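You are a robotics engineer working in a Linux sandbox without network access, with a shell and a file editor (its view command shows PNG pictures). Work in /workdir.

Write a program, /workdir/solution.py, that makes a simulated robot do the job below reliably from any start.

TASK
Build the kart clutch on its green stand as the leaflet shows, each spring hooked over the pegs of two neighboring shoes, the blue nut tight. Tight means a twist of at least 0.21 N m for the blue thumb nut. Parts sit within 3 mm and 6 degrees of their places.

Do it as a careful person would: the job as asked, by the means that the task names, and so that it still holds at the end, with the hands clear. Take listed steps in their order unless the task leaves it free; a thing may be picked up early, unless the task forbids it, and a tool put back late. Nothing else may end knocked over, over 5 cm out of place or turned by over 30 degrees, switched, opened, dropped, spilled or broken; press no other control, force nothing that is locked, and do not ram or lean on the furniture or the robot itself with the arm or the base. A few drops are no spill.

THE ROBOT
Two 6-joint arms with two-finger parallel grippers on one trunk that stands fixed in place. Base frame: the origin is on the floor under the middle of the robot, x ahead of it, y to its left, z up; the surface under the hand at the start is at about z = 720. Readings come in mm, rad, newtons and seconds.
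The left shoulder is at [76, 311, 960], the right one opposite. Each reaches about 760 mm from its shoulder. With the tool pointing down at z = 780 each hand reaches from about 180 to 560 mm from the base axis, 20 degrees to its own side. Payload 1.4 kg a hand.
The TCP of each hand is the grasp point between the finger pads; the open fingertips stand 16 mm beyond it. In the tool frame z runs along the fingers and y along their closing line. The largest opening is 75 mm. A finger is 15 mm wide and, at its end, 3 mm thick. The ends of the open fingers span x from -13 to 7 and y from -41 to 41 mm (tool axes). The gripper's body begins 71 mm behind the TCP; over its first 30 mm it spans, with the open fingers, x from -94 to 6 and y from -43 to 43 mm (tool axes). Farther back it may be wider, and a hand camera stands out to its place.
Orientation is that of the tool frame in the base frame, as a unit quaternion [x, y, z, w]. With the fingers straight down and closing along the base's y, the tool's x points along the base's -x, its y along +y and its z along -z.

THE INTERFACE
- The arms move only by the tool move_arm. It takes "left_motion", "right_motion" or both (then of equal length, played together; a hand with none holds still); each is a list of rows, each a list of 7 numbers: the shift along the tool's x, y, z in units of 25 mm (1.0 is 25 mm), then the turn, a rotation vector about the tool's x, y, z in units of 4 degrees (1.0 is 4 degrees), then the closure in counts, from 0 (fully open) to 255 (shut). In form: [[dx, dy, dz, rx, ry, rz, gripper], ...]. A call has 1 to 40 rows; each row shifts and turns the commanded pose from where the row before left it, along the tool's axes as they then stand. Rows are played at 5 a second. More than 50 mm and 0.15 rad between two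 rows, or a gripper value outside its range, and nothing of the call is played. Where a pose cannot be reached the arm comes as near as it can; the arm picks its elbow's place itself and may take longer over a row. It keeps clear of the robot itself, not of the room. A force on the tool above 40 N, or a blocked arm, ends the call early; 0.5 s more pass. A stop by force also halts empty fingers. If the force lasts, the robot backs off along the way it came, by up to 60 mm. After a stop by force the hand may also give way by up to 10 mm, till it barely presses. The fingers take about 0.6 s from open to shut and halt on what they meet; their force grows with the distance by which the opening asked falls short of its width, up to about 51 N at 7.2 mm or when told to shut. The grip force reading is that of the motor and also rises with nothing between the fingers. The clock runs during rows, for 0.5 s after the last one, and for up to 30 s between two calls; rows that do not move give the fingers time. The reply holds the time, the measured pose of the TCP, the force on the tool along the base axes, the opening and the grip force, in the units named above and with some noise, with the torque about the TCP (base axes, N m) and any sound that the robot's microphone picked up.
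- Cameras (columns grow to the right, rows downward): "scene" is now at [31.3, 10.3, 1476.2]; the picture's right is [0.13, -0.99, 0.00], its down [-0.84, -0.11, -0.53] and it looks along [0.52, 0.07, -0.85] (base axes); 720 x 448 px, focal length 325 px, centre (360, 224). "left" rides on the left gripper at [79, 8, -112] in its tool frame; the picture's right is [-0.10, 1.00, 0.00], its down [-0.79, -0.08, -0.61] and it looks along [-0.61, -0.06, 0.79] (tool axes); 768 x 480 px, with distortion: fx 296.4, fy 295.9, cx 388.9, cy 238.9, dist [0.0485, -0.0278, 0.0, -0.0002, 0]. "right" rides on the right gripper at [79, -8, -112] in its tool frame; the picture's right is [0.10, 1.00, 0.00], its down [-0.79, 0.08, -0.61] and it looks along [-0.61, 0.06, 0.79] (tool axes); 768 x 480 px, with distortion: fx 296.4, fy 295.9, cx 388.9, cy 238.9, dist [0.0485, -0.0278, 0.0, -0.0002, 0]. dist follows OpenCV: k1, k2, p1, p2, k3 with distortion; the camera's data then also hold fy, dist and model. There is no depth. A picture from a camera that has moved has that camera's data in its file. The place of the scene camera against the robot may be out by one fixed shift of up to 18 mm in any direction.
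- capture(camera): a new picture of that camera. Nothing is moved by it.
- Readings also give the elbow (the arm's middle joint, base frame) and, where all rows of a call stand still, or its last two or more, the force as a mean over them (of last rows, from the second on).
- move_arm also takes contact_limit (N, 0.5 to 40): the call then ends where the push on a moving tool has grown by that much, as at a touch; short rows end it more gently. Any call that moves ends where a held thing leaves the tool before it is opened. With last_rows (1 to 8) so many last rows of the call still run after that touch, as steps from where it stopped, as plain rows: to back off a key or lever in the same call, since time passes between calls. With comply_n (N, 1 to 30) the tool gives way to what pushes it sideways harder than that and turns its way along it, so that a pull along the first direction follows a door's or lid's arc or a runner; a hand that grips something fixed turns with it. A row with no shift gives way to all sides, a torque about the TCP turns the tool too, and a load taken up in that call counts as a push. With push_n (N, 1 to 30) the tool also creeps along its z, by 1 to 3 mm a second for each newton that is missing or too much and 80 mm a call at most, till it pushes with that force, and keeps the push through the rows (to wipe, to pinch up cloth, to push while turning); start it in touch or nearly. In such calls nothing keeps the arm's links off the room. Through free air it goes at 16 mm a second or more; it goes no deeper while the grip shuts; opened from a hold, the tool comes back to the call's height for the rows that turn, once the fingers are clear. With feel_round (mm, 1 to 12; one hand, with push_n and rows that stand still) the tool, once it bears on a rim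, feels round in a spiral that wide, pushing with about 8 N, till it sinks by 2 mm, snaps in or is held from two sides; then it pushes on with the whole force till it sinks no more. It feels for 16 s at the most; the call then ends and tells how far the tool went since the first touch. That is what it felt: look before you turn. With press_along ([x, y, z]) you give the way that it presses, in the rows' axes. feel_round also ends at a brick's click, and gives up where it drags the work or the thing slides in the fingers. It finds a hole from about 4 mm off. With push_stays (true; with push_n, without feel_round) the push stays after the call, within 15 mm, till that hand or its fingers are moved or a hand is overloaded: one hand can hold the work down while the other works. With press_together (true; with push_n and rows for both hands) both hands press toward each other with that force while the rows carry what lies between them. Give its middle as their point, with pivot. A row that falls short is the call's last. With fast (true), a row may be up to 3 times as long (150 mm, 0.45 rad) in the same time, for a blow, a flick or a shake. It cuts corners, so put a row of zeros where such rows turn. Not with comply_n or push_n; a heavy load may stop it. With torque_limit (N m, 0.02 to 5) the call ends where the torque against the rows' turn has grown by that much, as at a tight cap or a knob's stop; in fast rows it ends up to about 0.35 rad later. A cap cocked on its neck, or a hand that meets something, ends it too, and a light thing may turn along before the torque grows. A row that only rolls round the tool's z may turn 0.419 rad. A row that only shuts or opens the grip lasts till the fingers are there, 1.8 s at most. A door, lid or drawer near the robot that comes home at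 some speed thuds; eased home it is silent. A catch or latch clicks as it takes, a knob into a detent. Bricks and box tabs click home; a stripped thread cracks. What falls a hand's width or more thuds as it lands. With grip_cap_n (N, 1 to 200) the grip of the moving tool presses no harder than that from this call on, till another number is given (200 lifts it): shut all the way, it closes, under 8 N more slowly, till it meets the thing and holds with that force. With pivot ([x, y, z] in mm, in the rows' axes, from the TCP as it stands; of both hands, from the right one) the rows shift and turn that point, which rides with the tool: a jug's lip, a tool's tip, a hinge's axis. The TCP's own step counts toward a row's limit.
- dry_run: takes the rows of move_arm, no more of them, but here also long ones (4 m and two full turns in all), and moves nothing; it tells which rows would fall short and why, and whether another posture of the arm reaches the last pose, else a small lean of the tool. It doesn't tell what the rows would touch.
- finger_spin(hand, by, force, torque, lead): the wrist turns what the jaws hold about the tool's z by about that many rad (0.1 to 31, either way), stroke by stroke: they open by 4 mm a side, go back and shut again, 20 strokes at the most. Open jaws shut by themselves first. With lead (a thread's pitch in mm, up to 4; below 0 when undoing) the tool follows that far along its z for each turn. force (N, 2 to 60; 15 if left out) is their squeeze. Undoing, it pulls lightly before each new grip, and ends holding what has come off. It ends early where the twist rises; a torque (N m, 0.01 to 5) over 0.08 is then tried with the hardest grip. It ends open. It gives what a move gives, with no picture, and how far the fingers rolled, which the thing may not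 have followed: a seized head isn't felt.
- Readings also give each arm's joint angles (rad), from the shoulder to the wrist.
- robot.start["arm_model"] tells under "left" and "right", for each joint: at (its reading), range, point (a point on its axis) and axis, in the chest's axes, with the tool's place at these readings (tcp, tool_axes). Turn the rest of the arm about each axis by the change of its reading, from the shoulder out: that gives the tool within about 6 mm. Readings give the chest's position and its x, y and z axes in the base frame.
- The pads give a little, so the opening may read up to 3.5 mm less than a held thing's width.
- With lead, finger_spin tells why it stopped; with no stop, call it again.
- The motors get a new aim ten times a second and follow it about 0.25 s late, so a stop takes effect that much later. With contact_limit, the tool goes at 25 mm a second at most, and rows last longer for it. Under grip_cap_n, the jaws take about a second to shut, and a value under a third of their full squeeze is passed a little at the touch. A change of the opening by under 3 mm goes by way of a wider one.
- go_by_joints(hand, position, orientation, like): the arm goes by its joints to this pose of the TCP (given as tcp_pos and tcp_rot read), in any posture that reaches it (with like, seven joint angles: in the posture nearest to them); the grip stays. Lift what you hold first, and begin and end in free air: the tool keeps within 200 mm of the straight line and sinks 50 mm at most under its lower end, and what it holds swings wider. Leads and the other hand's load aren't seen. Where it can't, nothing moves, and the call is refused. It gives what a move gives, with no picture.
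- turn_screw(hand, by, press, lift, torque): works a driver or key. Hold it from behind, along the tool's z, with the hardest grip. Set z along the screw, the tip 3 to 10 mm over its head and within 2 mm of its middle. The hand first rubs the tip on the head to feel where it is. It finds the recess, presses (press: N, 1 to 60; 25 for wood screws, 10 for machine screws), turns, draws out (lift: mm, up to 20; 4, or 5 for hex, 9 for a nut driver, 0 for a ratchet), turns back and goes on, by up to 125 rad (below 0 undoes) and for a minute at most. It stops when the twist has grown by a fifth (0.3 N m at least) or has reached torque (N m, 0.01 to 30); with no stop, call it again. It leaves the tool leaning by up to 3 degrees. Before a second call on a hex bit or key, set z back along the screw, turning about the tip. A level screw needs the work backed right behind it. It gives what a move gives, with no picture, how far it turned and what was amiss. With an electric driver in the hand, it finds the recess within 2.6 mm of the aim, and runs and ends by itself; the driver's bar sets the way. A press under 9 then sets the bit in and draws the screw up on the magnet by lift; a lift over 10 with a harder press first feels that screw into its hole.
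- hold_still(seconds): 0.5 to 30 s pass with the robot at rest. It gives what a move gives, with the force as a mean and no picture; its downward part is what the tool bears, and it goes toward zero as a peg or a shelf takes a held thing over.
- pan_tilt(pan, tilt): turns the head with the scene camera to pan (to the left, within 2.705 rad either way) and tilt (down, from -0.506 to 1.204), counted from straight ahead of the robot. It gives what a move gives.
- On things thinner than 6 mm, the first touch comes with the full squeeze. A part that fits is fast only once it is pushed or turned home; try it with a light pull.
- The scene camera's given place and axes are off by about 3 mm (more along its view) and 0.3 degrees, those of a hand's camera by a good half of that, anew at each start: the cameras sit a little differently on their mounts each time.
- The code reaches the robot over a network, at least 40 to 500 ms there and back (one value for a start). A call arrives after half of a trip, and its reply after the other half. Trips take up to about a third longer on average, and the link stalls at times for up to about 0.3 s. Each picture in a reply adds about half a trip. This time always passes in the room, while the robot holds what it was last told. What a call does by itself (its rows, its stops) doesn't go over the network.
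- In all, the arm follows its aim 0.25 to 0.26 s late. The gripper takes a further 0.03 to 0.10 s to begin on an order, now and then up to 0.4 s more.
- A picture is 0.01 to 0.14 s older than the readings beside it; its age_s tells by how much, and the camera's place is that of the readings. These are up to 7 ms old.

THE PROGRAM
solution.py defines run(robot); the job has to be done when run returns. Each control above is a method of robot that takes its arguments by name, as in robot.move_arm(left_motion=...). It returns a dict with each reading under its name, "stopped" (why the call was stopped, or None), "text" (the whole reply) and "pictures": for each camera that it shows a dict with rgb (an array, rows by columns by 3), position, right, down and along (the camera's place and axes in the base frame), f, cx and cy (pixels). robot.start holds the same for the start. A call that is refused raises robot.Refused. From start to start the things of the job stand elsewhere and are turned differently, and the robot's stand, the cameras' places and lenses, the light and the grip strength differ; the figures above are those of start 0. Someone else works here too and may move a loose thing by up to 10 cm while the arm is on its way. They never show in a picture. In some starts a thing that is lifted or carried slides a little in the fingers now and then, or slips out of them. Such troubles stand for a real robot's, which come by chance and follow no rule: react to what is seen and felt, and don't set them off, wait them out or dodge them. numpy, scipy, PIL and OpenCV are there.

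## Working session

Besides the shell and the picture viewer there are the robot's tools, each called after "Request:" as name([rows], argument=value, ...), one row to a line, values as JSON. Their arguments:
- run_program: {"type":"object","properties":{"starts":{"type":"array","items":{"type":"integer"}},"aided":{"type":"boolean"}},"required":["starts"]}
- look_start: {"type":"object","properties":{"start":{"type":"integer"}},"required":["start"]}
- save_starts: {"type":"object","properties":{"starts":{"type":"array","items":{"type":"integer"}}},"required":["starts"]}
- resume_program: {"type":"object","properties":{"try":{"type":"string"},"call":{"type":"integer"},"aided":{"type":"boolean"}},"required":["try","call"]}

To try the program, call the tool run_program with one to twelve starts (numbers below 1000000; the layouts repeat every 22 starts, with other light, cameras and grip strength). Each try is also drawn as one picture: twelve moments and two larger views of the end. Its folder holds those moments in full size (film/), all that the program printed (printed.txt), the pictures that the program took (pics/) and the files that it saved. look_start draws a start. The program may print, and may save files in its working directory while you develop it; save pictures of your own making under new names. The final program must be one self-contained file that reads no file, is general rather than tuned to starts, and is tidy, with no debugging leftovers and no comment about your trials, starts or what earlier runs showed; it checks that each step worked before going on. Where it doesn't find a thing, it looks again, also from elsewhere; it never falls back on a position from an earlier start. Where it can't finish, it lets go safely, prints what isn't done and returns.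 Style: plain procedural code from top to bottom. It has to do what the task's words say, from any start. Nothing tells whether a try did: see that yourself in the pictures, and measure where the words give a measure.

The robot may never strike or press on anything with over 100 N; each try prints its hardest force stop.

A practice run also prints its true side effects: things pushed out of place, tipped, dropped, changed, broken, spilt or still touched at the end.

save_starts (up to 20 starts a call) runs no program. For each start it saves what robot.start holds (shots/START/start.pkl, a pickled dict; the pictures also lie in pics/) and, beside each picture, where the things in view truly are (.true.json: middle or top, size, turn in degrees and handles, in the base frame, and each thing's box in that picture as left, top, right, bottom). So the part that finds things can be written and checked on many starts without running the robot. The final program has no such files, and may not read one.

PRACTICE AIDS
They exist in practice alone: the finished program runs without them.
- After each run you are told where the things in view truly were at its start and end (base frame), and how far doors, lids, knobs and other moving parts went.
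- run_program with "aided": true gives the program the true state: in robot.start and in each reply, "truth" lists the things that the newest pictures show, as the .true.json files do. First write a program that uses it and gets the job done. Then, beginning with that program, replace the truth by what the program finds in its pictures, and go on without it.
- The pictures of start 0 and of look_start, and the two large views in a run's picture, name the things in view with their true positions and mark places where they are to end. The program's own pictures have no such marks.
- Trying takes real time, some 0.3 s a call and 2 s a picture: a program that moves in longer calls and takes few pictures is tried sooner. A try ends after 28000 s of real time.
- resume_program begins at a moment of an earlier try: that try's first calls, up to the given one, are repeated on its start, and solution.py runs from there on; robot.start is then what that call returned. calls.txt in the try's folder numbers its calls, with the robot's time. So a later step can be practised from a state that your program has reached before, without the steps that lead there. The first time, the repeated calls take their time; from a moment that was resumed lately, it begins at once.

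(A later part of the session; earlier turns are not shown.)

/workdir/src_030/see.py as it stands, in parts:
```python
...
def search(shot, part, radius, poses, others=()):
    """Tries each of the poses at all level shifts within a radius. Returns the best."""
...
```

```bash
cd /workdir && for n in 239 235 232; do echo == $n; grep -E "frame turn" runs/031_start$n/log.txt; python3 - <<E
import re
L=open('runs/031_start$n/log.txt').read().split('\n')
i=[k for k,l in enumerate(L) if ' straighten' in l]
k=[j for j,l in enumerate(L) if re.search(r'# \d+ bush',l)][0]
for l in L[i[-2]-2:]:
    if 'tighten' in l: break
    if ' straighten' in l or 'drawn' in l or ' mount' in l: print(l[:110])
    elif '  stand' in l and 'yaws' in l and L.index(l)<k+60: print(l[:18],l[l.index('yaws'):][:70])
    elif 'TRUTH' in l and 'plate' in l: print(l[:5],' '.join(re.findall(r'(?:plate \S+ \S+ \S+|shoe r\d+) (?:a\S+ z\d+ )?y-?\d+',l)).replace('shoe ','|').replace(' z55',''))
E
done 2>&1 | cut -c1-120 | awk '!s[$0]++' | head -120
```

```text
== 239
 164 frame turn 0.3 16
 848   stand 0.75  yaws [ 0.4  0.4  0.8 -0.4  1.2] [-0.2  0.4  0.7 -0. ]
 848   stand 0.77  yaws [ 0.4  0.5  0.9 -0.3  1.3] [-0.1  0.6  0.6  0. ]
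 848 straighten [0.09 0.19 0.21 0.22] None
 848  plate (0 0 47) y4 |r33 a3 y2 |r33 a3 y4 |r33 a3 y4 |r33 a5 y4
 875  plate (0 0 47) y4 |r33 a3 y2 |r33 a3 y4 |r33 a3 y4 |r33 a5 y4
 875 mount spring 3 cost 1.0 psi -42
 883   stand 0.68  yaws [ 0.5  1.   1.5 -1.2  0.7] [0.1 0.7 0.7 0.1]
 886   stand 0.70  yaws [ 0.5  1.   1.8 -1.1  0.5] [0.  0.8 0.7 0.2]
 902   stand 0.69  yaws [ 0.6  0.9  1.7 -1.   0.6] [0.  0.8 0.8 0.2]
 922   drawn 0.0 0.7 [ 0.26 -0.77 -0.37]
 924   drawn -0.8 0.4 [ 0.11 -0.49 -0.38]
 928   stand 0.71  yaws [ 0.6  1.   1.4 -1.   0.7] [0.  0.5 0.9 0.4]
 928  plate (0 0 47) y4 |r33 a3 y4 |r33 a3 y5 |r33 a5 y3 |r33 a5 y4
 946  plate (0 0 47) y4 |r33 a3 y4 |r33 a3 y5 |r33 a5 y3 |r33 a5 y4
 964  plate (0 0 47) y4 |r33 a3 y4 |r33 a3 y5 |r33 a5 y3 |r33 a5 y4
 990  plate (0 0 47) y4 |r33 a3 y4 |r33 a3 y5 |r33 a5 y3 |r33 a5 y4
 990 mount spring 2 cost 1.0 psi -130
 998   stand 0.68  yaws [ 0.6  1.6  0.6 -1.1  1.6] [0.1 0.9 0.5 0.4]
1001   stand 0.71  yaws [ 0.6  2.2  0.4 -1.   1.6] [0.2 1.  0.5 0.4]
1007   drawn 0.0 1.1 [-1.12 -0.49 -0.75]
1009   drawn -1.3 1.1 [ 0.27 -1.71 -0.59]
1011   drawn -2.7 -0.1 [-0.02  0.19 -0.21]
1016   stand 0.68  yaws [ 0.4  1.7  0.6 -0.2  1.6] [0.1 0.9 0.3 0.5]
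1016  plate (0 0 47) y4 |r33 a4 y3 |r33 a4 y4 |r33 a4 y4 |r33 a5 y4
1053  plate (0 0 47) y4 |r33 a4 y3 |r33 a4 y4 |r33 a4 y4 |r33 a5 y4
1068  plate (0 0 47) y4 |r33 a4 y3 |r33 a4 y4 |r33 a4 y4 |r33 a5 y4
1084  plate (0 0 47) y4 |r33 a4 y3 |r33 a4 y4 |r33 a4 y4 |r33 a5 y4
1084 mount spring 0 cost 2.0 psi 50
1090   stand 0.68  yaws [ 0.3  1.3  0.7 -0.7  1.9] [0.1 0.6 0.5 0.3]
1094   stand 0.66  yaws [ 0.3  1.2 -0.  -1.   2. ] [0.2 0.4 0.3 0.5]
1109   stand 0.66  yaws [ 0.5  1.6  0.2 -0.8  1.9] [0.4 0.4 0.6 0.7]
1132   stand 0.64  yaws [ 0.7  1.9 -0.3 -0.4  1.4] [0.5 0.3 0.9 0.4]
1138   drawn 0.0 -0.3 [ 0.13 -0.52 -0.27]
1143   stand 0.66  yaws [ 0.7  2.  -0.1 -0.4  1.7] [0.6 0.3 0.9 0.4]
1143  plate (0 0 47) y4 |r33 a4 y4 |r33 a4 y5 |r33 a5 y3 |r34 a5 y3
1163  plate (0 0 47) y4 |r33 a4 y4 |r33 a4 y5 |r33 a5 y3 |r34 a5 y3
1180  plate (0 0 47) y4 |r33 a4 y4 |r33 a4 y5 |r33 a5 y3 |r34 a5 y3
1207  plate (0 0 47) y4 |r33 a4 y4 |r33 a4 y5 |r33 a5 y3 |r34 a5 y3
1207 mount spring 1 cost 2.6 psi -38
1214   stand 0.66  yaws [0.8 2.  0.6 0.9 0.7] [0.5 0.2 1.2 1. ]
1218   stand 0.66  yaws [0.9 1.9 0.5 0.9 1.1] [0.5 0.  1.4 1.2]
1234   stand 0.66  yaws [0.9 1.8 0.3 1.1 0.7] [ 0.4 -0.   1.4  1.1]
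1240   drawn 0.0 -0.2 [ 0.19 -0.15 -0.31]
1245   stand 0.67  yaws [1.  1.9 0.8 0.7 1.5] [0.4 0.1 1.5 1.3]
1255   stand 0.67  yaws [1.  2.3 0.4 1.  1.8] [0.4 0.4 1.6 1. ]
1255   stand 0.68  yaws [1.1 2.5 0.4 1.1 1.9] [0.5 0.6 1.6 1. ]
1255 straighten [0.41 0.2  0.54 0.32] None
1255  plate (-0 0 47) y5 |r32 a7 y4 |r33 a5 y5 |r33 a5 y5 |r34 a5 y3
1275  plate (-0 0 47) y5 |r32 a7 y4 |r33 a5 y5 |r33 a5 y5 |r34 a5 y3
1275 mount bush 0 cost 0.2 psi -29
1281   stand 0.65  yaws [1.5 2.4 0.8 1.3 1.9] [0.9 0.5 1.8 1.5]
1285   stand 0.68  yaws [1.8 2.8 1.1 1.4 2.4] [1.  0.6 2.  1.6]
1298   stand 0.67  yaws [1.9 2.2 1.  1.6 3. ] [0.9 0.5 2.1 1.5]
1298  plate (0 0 47) y6 |r32 a7 y5 |r33 a5 y6 |r33 a5 y6 |r34 a5 y4
1317  plate (0 0 47) y6 |r32 a7 y5 |r33 a5 y6 |r33 a5 y6 |r34 a5 y4
1317 mount guard 0 cost 0.1 psi -30
1324   stand 0.68  yaws [2.2 2.5 0.9 1.5 2.4] [1.  0.5 2.3 2.2]
1328   stand 0.70  yaws [2.2 2.3 0.4 1.8 2.4] [1.  0.5 2.3 2.2]
1340   stand 0.66  yaws [2.2 2.3 0.4 1.8 2.4] [1.  0.5 2.3 2.2]
1340  plate (-0 0 47) y6 |r32 a7 y5 |r33 a5 y5 |r33 a5 y6 |r34 a5 y4
1357  plate (-0 0 47) y6 |r32 a7 y5 |r33 a5 y5 |r33 a5 y6 |r34 a5 y4
1370  plate (-0 0 47) y6 |r32 a7 y5 |r33 a5 y5 |r33 a5 y6 |r34 a5 y4
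1386  plate (-0 0 47) y6 |r32 a7 y5 |r33 a5 y5 |r33 a5 y6 |r34 a5 y4
1386 mount drum 0 cost 0.9 psi 75
1394   stand 0.73  yaws [2.2 2.3 0.4 1.8 2.4] [1.  0.5 2.3 2.2]
1396   stand 0.71  yaws [2.2 2.3 0.4 1.8 2.4] [1.  0.5 2.3 2.2]
1407   stand 0.66  yaws [2.2 2.3 0.4 1.8 2.4] [1.  0.5 2.3 2.2]
1407  plate (0 0 47) y6 |r32 a7 y5 |r33 a6 y5 |r33 a6 y6 |r34 a5 y4
1431  plate (0 0 47) y6 |r32 a7 y5 |r33 a6 y5 |r33 a6 y6 |r34 a5 y4
1431 mount washer 0 cost 0.6 psi 45
1455  plate (-0 0 47) y6 |r32 a7 y5 |r33 a5 y5 |r33 a5 y6 |r34 a5 y4
1481  plate (-0 0 47) y6 |r32 a7 y5 |r33 a5 y5 |r33 a5 y6 |r34 a5 y4
1481 mount nut 0 cost 0.2 psi 30
== 235
 164 frame turn 1.5 16
 938   stand 0.72  yaws [-1.3 -1.8 -1.8  0.9  1. ] [-0.6 -0.5 -0.5 -0.5]
 938   stand 0.74  yaws [-1.3 -1.8 -1.8  0.9  1. ] [-0.6 -0.5 -0.5 -0.5]
 938 straighten [0.3  0.3  0.16 0.17] None
 938  plate (0 0 47) y2 |r33 a2 y1 |r33 a2 y1 |r33 a2 y4 |r34 a2 y3
 966  plate (0 0 47) y2 |r33 a2 y1 |r33 a2 y1 |r33 a2 y4 |r34 a2 y3
 981  plate (0 0 47) y2 |r33 a2 y1 |r33 a2 y1 |r33 a2 y4 |r34 a2 y3
1010  plate (0 0 47) y2 |r33 a2 y1 |r33 a2 y1 |r33 a2 y4 |r34 a2 y3
1010 mount spring 3 cost 1.3 psi -41
1017   stand 0.64  yaws [-1.4 -1.9 -2.1  0.2  0.7] [-0.8 -0.6 -0.4 -0.3]
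1021   stand 0.66  yaws [-1.5 -1.1 -2.2  0.2  0.5] [-0.7 -0.7 -0.4 -0.3]
1038   stand 0.67  yaws [-1.5 -1.1 -2.4  0.2  0.6] [-0.6 -0.7 -0.3 -0.2]
1044   drawn 0.0 0.3 [-0.22 -0.73 -0.12]
1050   stand 0.63  yaws [-1.6 -1.2 -2.4  0.3  0.2] [-0.8 -0.7 -0.3 -0.2]
1050  plate (0 0 47) y2 |r33 a2 y1 |r33 a2 y2 |r33 a2 y4 |r34 a2 y4
1079  plate (0 0 47) y2 |r33 a2 y1 |r33 a2 y2 |r33 a2 y4 |r34 a2 y4
1093  plate (0 0 47) y2 |r33 a2 y1 |r33 a2 y2 |r33 a2 y4 |r34 a2 y4
1122  plate (0 0 47) y2 |r33 a2 y1 |r33 a2 y2 |r33 a2 y4 |r34 a2 y4
1122 mount spring 0 cost 0.9 psi 49
1133   stand 0.67  yaws [-1.6 -1.  -2.4  0.2  0.9] [-0.8 -0.8 -0.3 -0.7]
1137   stand 0.67  yaws [-1.4 -1.  -2.6  0.1  1.1] [-0.8 -0.8 -0.4 -0.5]
1143   drawn 0.0 0.0 [ 0.98 -0.79  0.8 ]
1149   stand 0.64  yaws [-1.4 -1.1 -2.3 -0.   0.9] [-0.8 -0.9 -0.4 -0.6]
1149  plate (0 0 47) y2 |r33 a2 y1 |r33 a2 y2 |r33 a2 y4 |r34 a2 y4
1178  plate (0 0 47) y2 |r33 a2 y1 |r33 a2 y2 |r33 a2 y4 |r34 a2 y4
1193  plate (0 0 47) y2 |r33 a2 y1 |r33 a2 y2 |r33 a2 y4 |r34 a2 y4
1227  plate (0 0 47) y2 |r33 a2 y1 |r33 a2 y2 |r33 a2 y4 |r34 a2 y4
1227 mount spring 2 cost 2.3 psi -131
1234   stand 0.65  yaws [-1.3 -1.7 -2.4  0.6  1.1] [-0.6 -0.8 -0.4 -0.5]
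1238   stand 0.64  yaws [-1.4 -1.6 -1.8  0.1  1.1] [-0.4 -0.5 -0.7 -0.5]
1245   drawn 0.0 -1.2 [ 0.49  1.19 -0.06]
1247   drawn 1.5 -1.2 [0.44 1.19 0.08]
1249   drawn 2.9 -0.9 [0.85 0.5  0.18]
1252   drawn 4.0 -0.7 [ 0.14  0.73 -0.4 ]
1257   stand 0.63  yaws [-1.6 -2.1 -1.7  0.6  1.2] [-0.4 -0.6 -0.9 -0.6]
1257  plate (-0 0 47) y2 |r33 a2 y1 |r33 a2 y2 |r33 a2 y4 |r33 a2 y4
1288  plate (-0 0 47) y2 |r33 a2 y1 |r33 a2 y2 |r33 a2 y4 |r33 a2 y4
1303  plate (-0 0 47) y2 |r33 a2 y1 |r33 a2 y2 |r33 a2 y4 |r33 a2 y4
1331  plate (-0 0 47) y2 |r33 a2 y1 |r33 a2 y2 |r33 a2 y4 |r33 a2 y4
1331 mount spring 1 cost 1.9 psi -43
1338   stand 0.63  yaws [-1.6 -1.4 -2.3  0.9  0.6] [-1.3 -0.8 -0.6 -0.2]
1343   stand 0.65  yaws [-1.6 -1.2 -2.4  1.1  0.3] [-1.3 -0.8 -0.6 -0.1]
1350   drawn 0.0 -0.8 [ 0.29 -0.84  0.51]
1352   drawn 0.9 -0.7 [ 0.16 -0.9  -0.72]
```

```bash
cd /workdir && grep -E "SETBACK| pick | seek | relay| grip " runs/031_start237/log.txt | awk '$1>700 && $1<1250' | cut -c1-130; echo; grep -E "SETBACK" runs/031_start220/log.txt runs/031_start237/log.txt | cut -c6-100
```

```text
 726 pick weight [ 485.08 -284.74  736.  ] right w 8.8 tilt 12 way -0 cost 2.2
 734 SETBACK the weight is not where it was
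 743 seek weight [ 501.19 -268.71  720.  ] True
 743 pick weight [ 501.19 -268.71  720.  ] right w 8.8 tilt 12 way -0 cost 2.2
 754 SETBACK the weight is not where it was
 766 seek weight [ 500.03 -278.33  724.4 ] True
 766 pick weight [ 565.88 -128.1   719.97] right w 8.8 tilt 24 way 15 cost 2.7
 783   grip 7.8 8.8 57.8 [ 0.83 -1.08  1.79]
 809 pick weight [ 600.88 -179.66  720.  ] right w 8.8 tilt 24 way 15 cost 3.4
 816 SETBACK the weight is not where it was
 824 seek weight [ 600.88 -179.66  720.  ] False
 842 seek weight [ 636.28 -198.33  724.38] True
 842 pick weight [ 628.19 -170.42  719.99] right w 8.8 tilt 36 way 15 cost 3.7
 856   grip 7.4 8.8 57.1 [ 1.06 -2.27  0.83]
 895 pick weight [ 637.06 -198.11  724.38] right w 8.8 tilt 51 way 180 cost 4.5
 914   grip 7.6 8.8 57.7 [0.16 3.55 0.13]
 917 relay weight inf
 935 pick weight [344.04 -79.42 720.  ] left w 8.8 tilt 24 way 180 cost 2.7
 959   grip 7.7 8.8 57.8 [ 0.24  0.64 -0.24]
 994 pick weight [ 500.03 -278.33  724.4 ] right w 8.8 tilt 0 way -0 cost 7.4
1021   grip 7.9 8.8 58.2 [-0.12 -0.11 -0.52]
1024 relay weight inf
1041 pick weight [ 446.07 -215.92  724.4 ] right w 8.8 tilt 51 way 180 cost 6.4
1057   grip 7.4 8.8 58.0 [3.84 0.89 0.52]
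1060 relay weight inf
1078 pick weight [343.51 -78.79 720.  ] right w 8.8 tilt 24 way -75 cost 4.8
1096   grip 7.5 8.8 58.0 [-0.2  -1.75 -0.61]
1153   grip 30.2 30.4 58.4 [ 2.09 -1.12 -0.88]
1170 pick spring [ 483.36 -350.76  731.43] right w 7.1 tilt 12 way -0 cost 2.2
1190   grip 6.9 7.1 57.9 [ 1.51 -2.58 -0.81]
1223 pick spring [ 533.8  -359.85  731.39] right w 7.1 tilt 0 way -0 cost 3.5
1242   grip 6.8 7.1 57.8 [ 0.18 -0.93 -1.04]
1246 relay spring inf

031_start220/log.txt: 404 SETBACK the shoe slipped out of the fingers
031_start220/log.txt: 416 SETBACK the shoe is not where it was
031_start220/log.txt: 562 SETBACK the shoe slipped out of the fingers
031_start220/log.txt: 562 SETBACK the shoe is not where it was
031_start220/log.txt: 667 SETBACK the shoe is not where it was
031_start237/log.txt: 395 SETBACK the shoe slipped out of the fingers
031_start237/log.txt: 395 SETBACK the shoe is not where it was
031_start237/log.txt: 734 SETBACK the weight is not where it was
031_start237/log.txt: 754 SETBACK the weight is not where it was
031_start237/log.txt: 816 SETBACK the weight is not where it was
```

```bash
cd /workdir && md5sum solution.py final_030.py && grep -n "open(\|pickle\|say(\|truth\|#D" solution.py | head
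```

```text
537ccf6e4f845d4a3e1ce05ccad2176e  solution.py
537ccf6e4f845d4a3e1ce05ccad2176e  final_030.py
```

Request:
run_program(starts=[22001,22002,22004,22006,22008,22010,22011,22013,22016,22017,22020,22021], aided=false)

```text
start 22001: the program ran to its end; ended at 2013 s after 832 calls; force stops 1, the hardest at 40 N; side effects: none; picture: runs/032_start22001/film.png
truly, at the start (base frame, mm): black spacer middle [481.0, 612.0, 724.0], turned 101.0 degrees; drive plate middle [563.0, 324.0, 729.0], turned 25.0 degrees; clutch shoe middle [518.0, -308.0, 732.0], turned 53.0 degrees; brass weight middle [361.0, 86.0, 732.0], turned 114.0 degrees; red spring middle [435.0, -167.0, 735.0], turned -97.0 degrees; clutch shoe middle [320.0, -154.0, 732.0], turned 0.0 degrees; brass weight middle [390.0, -186.0, 725.0], turned 82.0 degrees; red spring middle [484.0, -173.0, 735.0], turned -97.0 degrees; clutch shoe middle [414.0, 1.0, 732.0], turned -7.0 degrees; brass weight middle [601.0, -232.0, 736.0], turned -168.0 degrees; red spring middle [534.0, -179.0, 735.0], turned -97.0 degrees; clutch shoe middle [521.0, -1.0, 732.0], turned -84.0 degrees; brass weight middle [695.0, -248.0, 732.0], turned -94.0 degrees; red spring middle [583.0, -185.0, 735.0], turned -97.0 degrees; bronze bush middle [282.0, 535.0, 740.0], turned -161.0 degrees; gold grease guard middle [498.0, 461.0, 725.0], turned 81.0 degrees
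truly, at the end (base frame, mm): gold grease guard middle [460.0, 150.0, 793.0], turned 44.0 degrees; clutch drum middle [460.0, 150.0, 789.0], turned -156.0 degrees; thrust washer middle [460.0, 149.0, 816.0], turned -78.0 degrees; blue thumb nut middle [460.0, 150.0, 825.0], turned -32.0 degrees
The clutch is built and the nut is tight.

start 22002: the program ran to its end; ended at 1792 s after 847 calls; force stops 0; side effects: none; picture: runs/032_start22002/film.png
truly, at the start (base frame, mm): black spacer middle [353.0, 403.0, 724.0], turned 67.0 degrees; drive plate middle [322.0, 27.0, 729.0], turned 35.0 degrees; clutch shoe middle [550.0, -88.0, 732.0], turned -153.0 degrees; brass weight middle [563.0, -283.0, 736.0], turned -44.0 degrees; red spring middle [408.0, -232.0, 735.0], turned -89.0 degrees; clutch shoe middle [441.0, -101.0, 732.0], turned -15.0 degrees; red spring middle [458.0, -232.0, 735.0], turned -89.0 degrees; clutch shoe middle [435.0, -6.0, 732.0], turned 160.0 degrees; brass weight middle [634.0, -371.0, 732.0], turned -180.0 degrees; red spring middle [508.0, -231.0, 735.0], turned -89.0 degrees; clutch shoe middle [311.0, -139.0, 732.0], turned 170.0 degrees; brass weight middle [623.0, -278.0, 732.0], turned 138.0 degrees; red spring middle [558.0, -231.0, 735.0], turned -89.0 degrees; bronze bush middle [453.0, 478.0, 740.0], turned -125.0 degrees; gold grease guard middle [389.0, 266.0, 725.0], turned 138.0 degrees; clutch drum middle [609.0, 55.0, 745.0], turned 28.0 degrees
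truly, at the end (base frame, mm): gold grease guard middle [460.0, 100.0, 793.0], turned 124.0 degrees; clutch drum middle [460.0, 100.0, 789.0], turned 85.0 degrees; thrust washer middle [461.0, 100.0, 816.0], turned -54.0 degrees; blue thumb nut middle [460.0, 100.0, 825.0], turned 162.0 degrees
The clutch is built and the nut is tight.

start 22004: the program ran to its end; ended at 1818 s after 818 calls; force stops 0; side effects: none; picture: runs/032_start22004/film.png
truly, at the start (base frame, mm): black spacer middle [573.0, 43.0, 724.0], turned 1.0 degrees; drive plate middle [375.0, 152.0, 729.0], turned -64.0 degrees; clutch shoe middle [580.0, -25.0, 732.0], turned -88.0 degrees; brass weight middle [368.0, -237.0, 732.0], turned -79.0 degrees; red spring middle [462.0, -350.0, 735.0], turned -120.0 degrees; clutch shoe middle [324.0, 8.0, 732.0], turned -42.0 degrees; brass weight middle [658.0, -220.0, 732.0], turned 114.0 degrees; red spring middle [505.0, -375.0, 735.0], turned -120.0 degrees; clutch shoe middle [296.0, -120.0, 732.0], turned -56.0 degrees; brass weight middle [366.0, -294.0, 732.0], turned 54.0 degrees; red spring middle [548.0, -400.0, 735.0], turned -120.0 degrees; clutch shoe middle [650.0, -132.0, 732.0], turned -81.0 degrees; brass weight middle [389.0, -116.0, 732.0], turned 3.0 degrees; red spring middle [592.0, -425.0, 735.0], turned -120.0 degrees; bronze bush middle [399.0, 282.0, 740.0], turned -67.0 degrees; gold grease guard middle [510.0, 358.0, 725.0], turned -49.0 degrees
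truly, at the end (base frame, mm): gold grease guard middle [461.0, 0.0, 793.0], turned -84.0 degrees; clutch drum middle [461.0, 0.0, 789.0], turned -5.0 degrees; thrust washer middle [461.0, 0.0, 816.0], turned -83.0 degrees; blue thumb nut middle [460.0, 0.0, 826.0], turned -3.0 degrees; parts board middle [526.0, -387.0, 727.0], turned -120.0 degrees
The clutch is built and the nut is tight.

start 22006: the program ran to its end; ended at 1816 s after 836 calls; force stops 0; side effects: none; picture: runs/032_start22006/film.png
truly, at the start (base frame, mm): black spacer middle [552.0, 54.0, 724.0], turned 164.0 degrees; drive plate middle [244.0, 328.0, 729.0], turned 105.0 degrees; clutch shoe middle [308.0, -73.0, 732.0], turned 51.0 degrees; brass weight middle [538.0, -251.0, 736.0], turned 89.0 degrees; red spring middle [388.0, -246.0, 735.0], turned -70.0 degrees; clutch shoe middle [326.0, 183.0, 732.0], turned -66.0 degrees; brass weight middle [457.0, -77.0, 732.0], turned -111.0 degrees; red spring middle [435.0, -229.0, 735.0], turned -70.0 degrees; clutch shoe middle [405.0, 27.0, 732.0], turned 110.0 degrees; red spring middle [482.0, -213.0, 735.0], turned -70.0 degrees; clutch shoe middle [608.0, -31.0, 732.0], turned 42.0 degrees; brass weight middle [513.0, -65.0, 732.0], turned -25.0 degrees; red spring middle [529.0, -196.0, 735.0], turned -70.0 degrees; bronze bush middle [310.0, 552.0, 740.0], turned 61.0 degrees; gold grease guard middle [540.0, 475.0, 725.0], turned 112.0 degrees; clutch drum middle [472.0, 290.0, 745.0], turned 52.0 degrees
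truly, at the end (base frame, mm): gold grease guard middle [460.0, 150.0, 793.0], turned 92.0 degrees; clutch drum middle [461.0, 150.0, 789.0], turned 85.0 degrees; thrust washer middle [460.0, 150.0, 816.0], turned -39.0 degrees; blue thumb nut middle [460.0, 150.0, 825.0], turned -27.0 degrees
The clutch is built and the nut is tight.

start 22008: the program ran to its end; ended at 2126 s after 809 calls; force stops 0; side effects: none; picture: runs/032_start22008/film.png
truly, at the start (base frame, mm): black spacer middle [466.0, 275.0, 724.0], turned -160.0 degrees; drive plate middle [342.0, 151.0, 729.0], turned -151.0 degrees; clutch shoe middle [586.0, 37.0, 732.0], turned 113.0 degrees; brass weight middle [439.0, 26.0, 732.0], turned 111.0 degrees; red spring middle [409.0, -254.0, 735.0], turned -74.0 degrees; clutch shoe middle [633.0, 113.0, 732.0], turned 116.0 degrees; brass weight middle [446.0, -295.0, 736.0], turned -141.0 degrees; red spring middle [457.0, -240.0, 735.0], turned -74.0 degrees; clutch shoe middle [631.0, -45.0, 732.0], turned -88.0 degrees; brass weight middle [619.0, 185.0, 732.0], turned 105.0 degrees; red spring middle [505.0, -226.0, 735.0], turned -74.0 degrees; clutch shoe middle [726.0, -184.0, 732.0], turned 157.0 degrees; brass weight middle [488.0, 31.0, 732.0], turned -75.0 degrees; red spring middle [553.0, -212.0, 735.0], turned -74.0 degrees; bronze bush middle [529.0, 300.0, 740.0], turned -80.0 degrees; gold grease guard middle [463.0, 453.0, 725.0], turned -32.0 degrees
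truly, at the end (base frame, mm): drive plate middle [510.0, 150.0, 767.0], turned -87.0 degrees; clutch shoe middle [508.0, 183.0, 775.0], turned 91.0 degrees; brass weight middle [537.0, 164.0, 775.0], turned 144.0 degrees; red spring middle [484.0, 122.0, 783.0], turned 137.0 degrees; clutch shoe middle [478.0, 148.0, 775.0], turned -177.0 degrees; brass weight middle [496.0, 177.0, 775.0], turned 40.0 degrees; red spring middle [482.0, 176.0, 783.0], turned 48.0 degrees; clutch shoe middle [543.0, 152.0, 775.0], turned 3.0 degrees; brass weight middle [484.0, 136.0, 775.0], turned 139.0 degrees; red spring middle [536.0, 178.0, 783.0], turned 137.0 degrees; clutch shoe middle [512.0, 117.0, 775.0], turned -87.0 degrees; brass weight middle [524.0, 123.0, 775.0], turned -133.0 degrees; red spring middle [538.0, 124.0, 783.0], turned 47.0 degrees; bronze bush middle [510.0, 150.0, 795.0], turned -95.0 degrees; gold grease guard middle [546.0, 310.0, 725.0], turned 104.0 degrees; clutch drum middle [675.0, 386.0, 745.0], turned -178.0 degrees
Stopped, because the guard is not where it was. Not done: guard, drum, washer, nut, tightening.

start 22010: the program ran to its end; ended at 2402 s after 924 calls; force stops 0; side effects: none; picture: runs/032_start22010/film.png
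truly, at the start (base frame, mm): black spacer middle [477.0, 333.0, 724.0], turned 95.0 degrees; drive plate middle [315.0, 158.0, 729.0], turned -151.0 degrees; clutch shoe middle [436.0, -151.0, 732.0], turned -128.0 degrees; brass weight middle [350.0, 23.0, 732.0], turned -78.0 degrees; red spring middle [451.0, -329.0, 735.0], turned -84.0 degrees; clutch shoe middle [612.0, 55.0, 732.0], turned 156.0 degrees; brass weight middle [247.0, -70.0, 732.0], turned -83.0 degrees; red spring middle [501.0, -324.0, 735.0], turned -84.0 degrees; clutch shoe middle [309.0, -257.0, 732.0], turned 142.0 degrees; brass weight middle [374.0, -64.0, 732.0], turned -112.0 degrees; red spring middle [551.0, -319.0, 735.0], turned -84.0 degrees; clutch shoe middle [619.0, -89.0, 732.0], turned 148.0 degrees; brass weight middle [492.0, -80.0, 732.0], turned 150.0 degrees; red spring middle [601.0, -314.0, 735.0], turned -84.0 degrees; bronze bush middle [443.0, 169.0, 740.0], turned -89.0 degrees; gold grease guard middle [596.0, 356.0, 725.0], turned 115.0 degrees
truly, at the end (base frame, mm): gold grease guard middle [461.0, 50.0, 793.0], turned 81.0 degrees; clutch drum middle [460.0, 50.0, 789.0], turned 69.0 degrees; thrust washer middle [460.0, 49.0, 816.0], turned -34.0 degrees; blue thumb nut middle [460.0, 50.0, 825.0], turned -176.0 degrees
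The clutch is built and the nut is tight.

start 22011: the program ran to its end; ended at 2153 s after 969 calls; force stops 0; side effects: none; picture: runs/032_start22011/film.png
truly, at the start (base frame, mm): black spacer middle [658.0, 224.0, 724.0], turned -175.0 degrees; drive plate middle [290.0, 125.0, 729.0], turned -69.0 degrees; clutch shoe middle [409.0, 182.0, 732.0], turned 86.0 degrees; brass weight middle [693.0, -251.0, 732.0], turned 77.0 degrees; red spring middle [428.0, -255.0, 735.0], turned -74.0 degrees; clutch shoe middle [243.0, -215.0, 732.0], turned 85.0 degrees; brass weight middle [444.0, -49.0, 732.0], turned 141.0 degrees; red spring middle [476.0, -240.0, 735.0], turned -74.0 degrees; clutch shoe middle [596.0, -94.0, 732.0], turned 67.0 degrees; brass weight middle [698.0, -330.0, 732.0], turned 120.0 degrees; clutch shoe middle [328.0, -32.0, 732.0], turned -50.0 degrees; brass weight middle [264.0, -33.0, 732.0], turned 147.0 degrees; bronze bush middle [379.0, 276.0, 740.0], turned 135.0 degrees; gold grease guard middle [518.0, 323.0, 725.0], turned -86.0 degrees; clutch drum middle [647.0, 37.0, 745.0], turned 2.0 degrees; thrust washer middle [513.0, -279.0, 733.0], turned -74.0 degrees
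truly, at the end (base frame, mm): gold grease guard middle [460.0, 50.0, 793.0], turned -121.0 degrees; clutch drum middle [460.0, 50.0, 789.0], turned 100.0 degrees; thrust washer middle [460.0, 50.0, 816.0], turned -37.0 degrees; blue thumb nut middle [460.0, 50.0, 826.0], turned 92.0 degrees
The clutch is built and the nut is tight.

start 22013: the program ran to its end; ended at 2048 s after 849 calls; force stops 0; side effects: none; picture: runs/032_start22013/film.png
truly, at the start (base frame, mm): black spacer middle [489.0, -16.0, 724.0], turned 158.0 degrees; drive plate middle [419.0, 241.0, 729.0], turned -174.0 degrees; clutch shoe middle [303.0, 18.0, 732.0], turned 129.0 degrees; brass weight middle [664.0, -84.0, 732.0], turned 65.0 degrees; red spring middle [446.0, -249.0, 735.0], turned -91.0 degrees; clutch shoe middle [407.0, -385.0, 732.0], turned -93.0 degrees; brass weight middle [687.0, 98.0, 732.0], turned -6.0 degrees; red spring middle [496.0, -250.0, 735.0], turned -91.0 degrees; clutch shoe middle [382.0, -145.0, 732.0], turned -106.0 degrees; brass weight middle [302.0, -161.0, 732.0], turned 2.0 degrees; red spring middle [546.0, -251.0, 735.0], turned -91.0 degrees; clutch shoe middle [616.0, 140.0, 732.0], turned 133.0 degrees; red spring middle [596.0, -252.0, 735.0], turned -91.0 degrees; bronze bush middle [377.0, 415.0, 740.0], turned -10.0 degrees; gold grease guard middle [620.0, 441.0, 725.0], turned 69.0 degrees; clutch drum middle [564.0, 278.0, 745.0], turned -88.0 degrees
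truly, at the end (base frame, mm): gold grease guard middle [461.0, 100.0, 793.0], turned 20.0 degrees; clutch drum middle [460.0, 101.0, 789.0], turned -111.0 degrees; thrust washer middle [461.0, 100.0, 816.0], turned -55.0 degrees; blue thumb nut middle [460.0, 100.0, 825.0], turned 63.0 degrees
The clutch is built and the nut is tight.

start 22016: the program ran to its end; ended at 2488 s after 1145 calls; force stops 0; side effects: none; picture: runs/032_start22016/film.png
truly, at the start (base frame, mm): black spacer middle [527.0, 349.0, 724.0], turned 28.0 degrees; drive plate middle [332.0, 196.0, 729.0], turned 25.0 degrees; clutch shoe middle [682.0, -82.0, 732.0], turned -105.0 degrees; brass weight middle [390.0, 22.0, 732.0], turned -158.0 degrees; red spring middle [460.0, -236.0, 735.0], turned -94.0 degrees; clutch shoe middle [445.0, -44.0, 732.0], turned 38.0 degrees; brass weight middle [482.0, -394.0, 732.0], turned 103.0 degrees; red spring middle [510.0, -240.0, 735.0], turned -94.0 degrees; clutch shoe middle [524.0, -101.0, 732.0], turned -161.0 degrees; red spring middle [560.0, -243.0, 735.0], turned -94.0 degrees; clutch shoe middle [315.0, -219.0, 732.0], turned 91.0 degrees; brass weight middle [603.0, 28.0, 732.0], turned -76.0 degrees; red spring middle [610.0, -246.0, 735.0], turned -94.0 degrees; bronze bush middle [440.0, 231.0, 740.0], turned -78.0 degrees; gold grease guard middle [508.0, 465.0, 725.0], turned -126.0 degrees; clutch drum middle [694.0, 95.0, 745.0], turned -113.0 degrees
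truly, at the end (base frame, mm): gold grease guard middle [510.0, 100.0, 793.0], turned -175.0 degrees; clutch drum middle [511.0, 100.0, 789.0], turned 9.0 degrees; thrust washer middle [510.0, 99.0, 816.0], turned -60.0 degrees; blue thumb nut middle [510.0, 100.0, 826.0], turned -73.0 degrees
The clutch is built and the nut is tight.

start 22017: the program ran to its end; ended at 2207 s after 941 calls; force stops 1, the hardest at 40 N; side effects: none; picture: runs/032_start22017/film.png
truly, at the start (base frame, mm): black spacer middle [438.0, 403.0, 724.0], turned -156.0 degrees; drive plate middle [675.0, -13.0, 729.0], turned -7.0 degrees; clutch shoe middle [517.0, -180.0, 732.0], turned -19.0 degrees; brass weight middle [601.0, -193.0, 732.0], turned -1.0 degrees; red spring middle [479.0, -360.0, 735.0], turned -100.0 degrees; clutch shoe middle [673.0, -238.0, 732.0], turned 128.0 degrees; brass weight middle [567.0, -140.0, 732.0], turned -144.0 degrees; red spring middle [528.0, -369.0, 735.0], turned -100.0 degrees; clutch shoe middle [288.0, -219.0, 732.0], turned 153.0 degrees; brass weight middle [499.0, -276.0, 725.0], turned 169.0 degrees; red spring middle [577.0, -378.0, 735.0], turned -100.0 degrees; clutch shoe middle [506.0, -535.0, 732.0], turned 163.0 degrees; brass weight middle [628.0, -183.0, 732.0], turned 144.0 degrees; red spring middle [626.0, -387.0, 735.0], turned -100.0 degrees; bronze bush middle [550.0, 272.0, 740.0], turned 171.0 degrees; gold grease guard middle [630.0, 197.0, 725.0], turned -1.0 degrees
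truly, at the end (base frame, mm): gold grease guard middle [511.0, -50.0, 793.0], turned -45.0 degrees; clutch drum middle [511.0, -50.0, 789.0], turned -167.0 degrees; thrust washer middle [510.0, -50.0, 816.0], turned -55.0 degrees; blue thumb nut middle [510.0, -50.0, 826.0], turned -7.0 degrees
The clutch is built and the nut is tight.

start 22020: the program ran to its end; ended at 1696 s after 799 calls; force stops 0; side effects: none; picture: runs/032_start22020/film.png
truly, at the start (base frame, mm): black spacer middle [495.0, 143.0, 724.0], turned -67.0 degrees; drive plate middle [625.0, 47.0, 729.0], turned -119.0 degrees; clutch shoe middle [332.0, -279.0, 732.0], turned 148.0 degrees; brass weight middle [604.0, -232.0, 732.0], turned 104.0 degrees; red spring middle [429.0, -374.0, 735.0], turned -90.0 degrees; clutch shoe middle [430.0, -171.0, 732.0], turned -110.0 degrees; brass weight middle [480.0, -495.0, 732.0], turned 64.0 degrees; red spring middle [479.0, -374.0, 735.0], turned -90.0 degrees; clutch shoe middle [536.0, -176.0, 732.0], turned 91.0 degrees; brass weight middle [479.0, -231.0, 732.0], turned 13.0 degrees; red spring middle [529.0, -373.0, 735.0], turned -90.0 degrees; clutch shoe middle [273.0, 26.0, 732.0], turned -167.0 degrees; brass weight middle [663.0, -116.0, 732.0], turned 150.0 degrees; red spring middle [579.0, -373.0, 735.0], turned -90.0 degrees; bronze bush middle [401.0, 215.0, 740.0], turned -30.0 degrees; gold grease guard middle [245.0, 157.0, 725.0], turned 151.0 degrees
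truly, at the end (base frame, mm): gold grease guard middle [460.0, -1.0, 793.0], turned 116.0 degrees; clutch drum middle [460.0, 0.0, 789.0], turned -7.0 degrees; thrust washer middle [460.0, 0.0, 816.0], turned -40.0 degrees; blue thumb nut middle [460.0, 0.0, 825.0], turned -69.0 degrees; parts board middle [504.0, -373.0, 727.0], turned -90.0 degrees
The clutch is built and the nut is tight.

start 22021: the program ran to its end; ended at 1766 s after 719 calls; force stops 0; side effects: none; picture: runs/032_start22021/film.png
truly, at the start (base frame, mm): black spacer middle [410.0, 280.0, 724.0], turned 108.0 degrees; drive plate middle [588.0, 370.0, 729.0], turned -105.0 degrees; clutch shoe middle [302.0, -132.0, 732.0], turned -170.0 degrees; brass weight middle [564.0, -260.0, 732.0], turned -21.0 degrees; red spring middle [412.0, -166.0, 735.0], turned -89.0 degrees; clutch shoe middle [587.0, 132.0, 732.0], turned 163.0 degrees; brass weight middle [456.0, -57.0, 732.0], turned -52.0 degrees; red spring middle [462.0, -165.0, 735.0], turned -89.0 degrees; clutch shoe middle [423.0, 40.0, 732.0], turned -139.0 degrees; red spring middle [512.0, -165.0, 735.0], turned -89.0 degrees; clutch shoe middle [324.0, 30.0, 732.0], turned -86.0 degrees; brass weight middle [498.0, 19.0, 732.0], turned 161.0 degrees; red spring middle [562.0, -164.0, 735.0], turned -89.0 degrees; bronze bush middle [623.0, 228.0, 740.0], turned -157.0 degrees; gold grease guard middle [436.0, 486.0, 725.0], turned -150.0 degrees; clutch drum middle [630.0, -8.0, 745.0], turned -60.0 degrees
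truly, at the end (base frame, mm): gold grease guard middle [460.0, 150.0, 793.0], turned 166.0 degrees; clutch drum middle [459.0, 150.0, 789.0], turned 29.0 degrees; thrust washer middle [519.0, -89.0, 728.0], turned -66.0 degrees; blue thumb nut middle [459.0, 368.0, 728.0], turned 3.0 degrees
Stopped, because the washer is not where it was. Not done: washer, nut, tightening.
```

```bash
cd /workdir; ls runs | tail -15; ls runs/032_start22008 runs/032_start22021 | head -40; cat runs/032_start22008/printed.txt | tail; cat runs/032_start22021/printed.txt | tail; wc -l src/*.py
```

```text
031_start238
031_start239
031_start240
032_start22001
032_start22002
032_start22004
032_start22006
032_start22008
032_start22010
032_start22011
032_start22013
032_start22016
032_start22017
032_start22020
032_start22021
runs/032_start22008:
calls.txt
film
film.png
pics
printed.txt
solution.py

runs/032_start22021:
calls.txt
film
film.png
pics
printed.txt
solution.py
Stopped, because the guard is not where it was. Not done: guard, drum, washer, nut, tightening.
Stopped, because the washer is not where it was. Not done: washer, nut, tightening.
   226 src/act.py
   210 src/cal.py
    95 src/dbg.py
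    22 src/e1.py
     7 src/e10.py
    33 src/e11.py
    26 src/e12.py
    20 src/e2.py
    14 src/e3.py
    30 src/e4.py
    21 src/e5.py
    59 src/e6.py
    18 src/e7.py
     8 src/e8.py
    21 src/e9.py
    93 src/find.py
   270 src/fix.py
    37 src/hand.py
   154 src/job.py
   136 src/kin.py
   187 src/know.py
   248 src/mot.py
    79 src/nut.py
   269 src/plan.py
   190 src/see.py
   102 src/shape.py
    40 src/x1.py
    32 src/x2.py
    45 src/x3.py
    57 src/x4.py
    33 src/x_common.py
  2782 total
```

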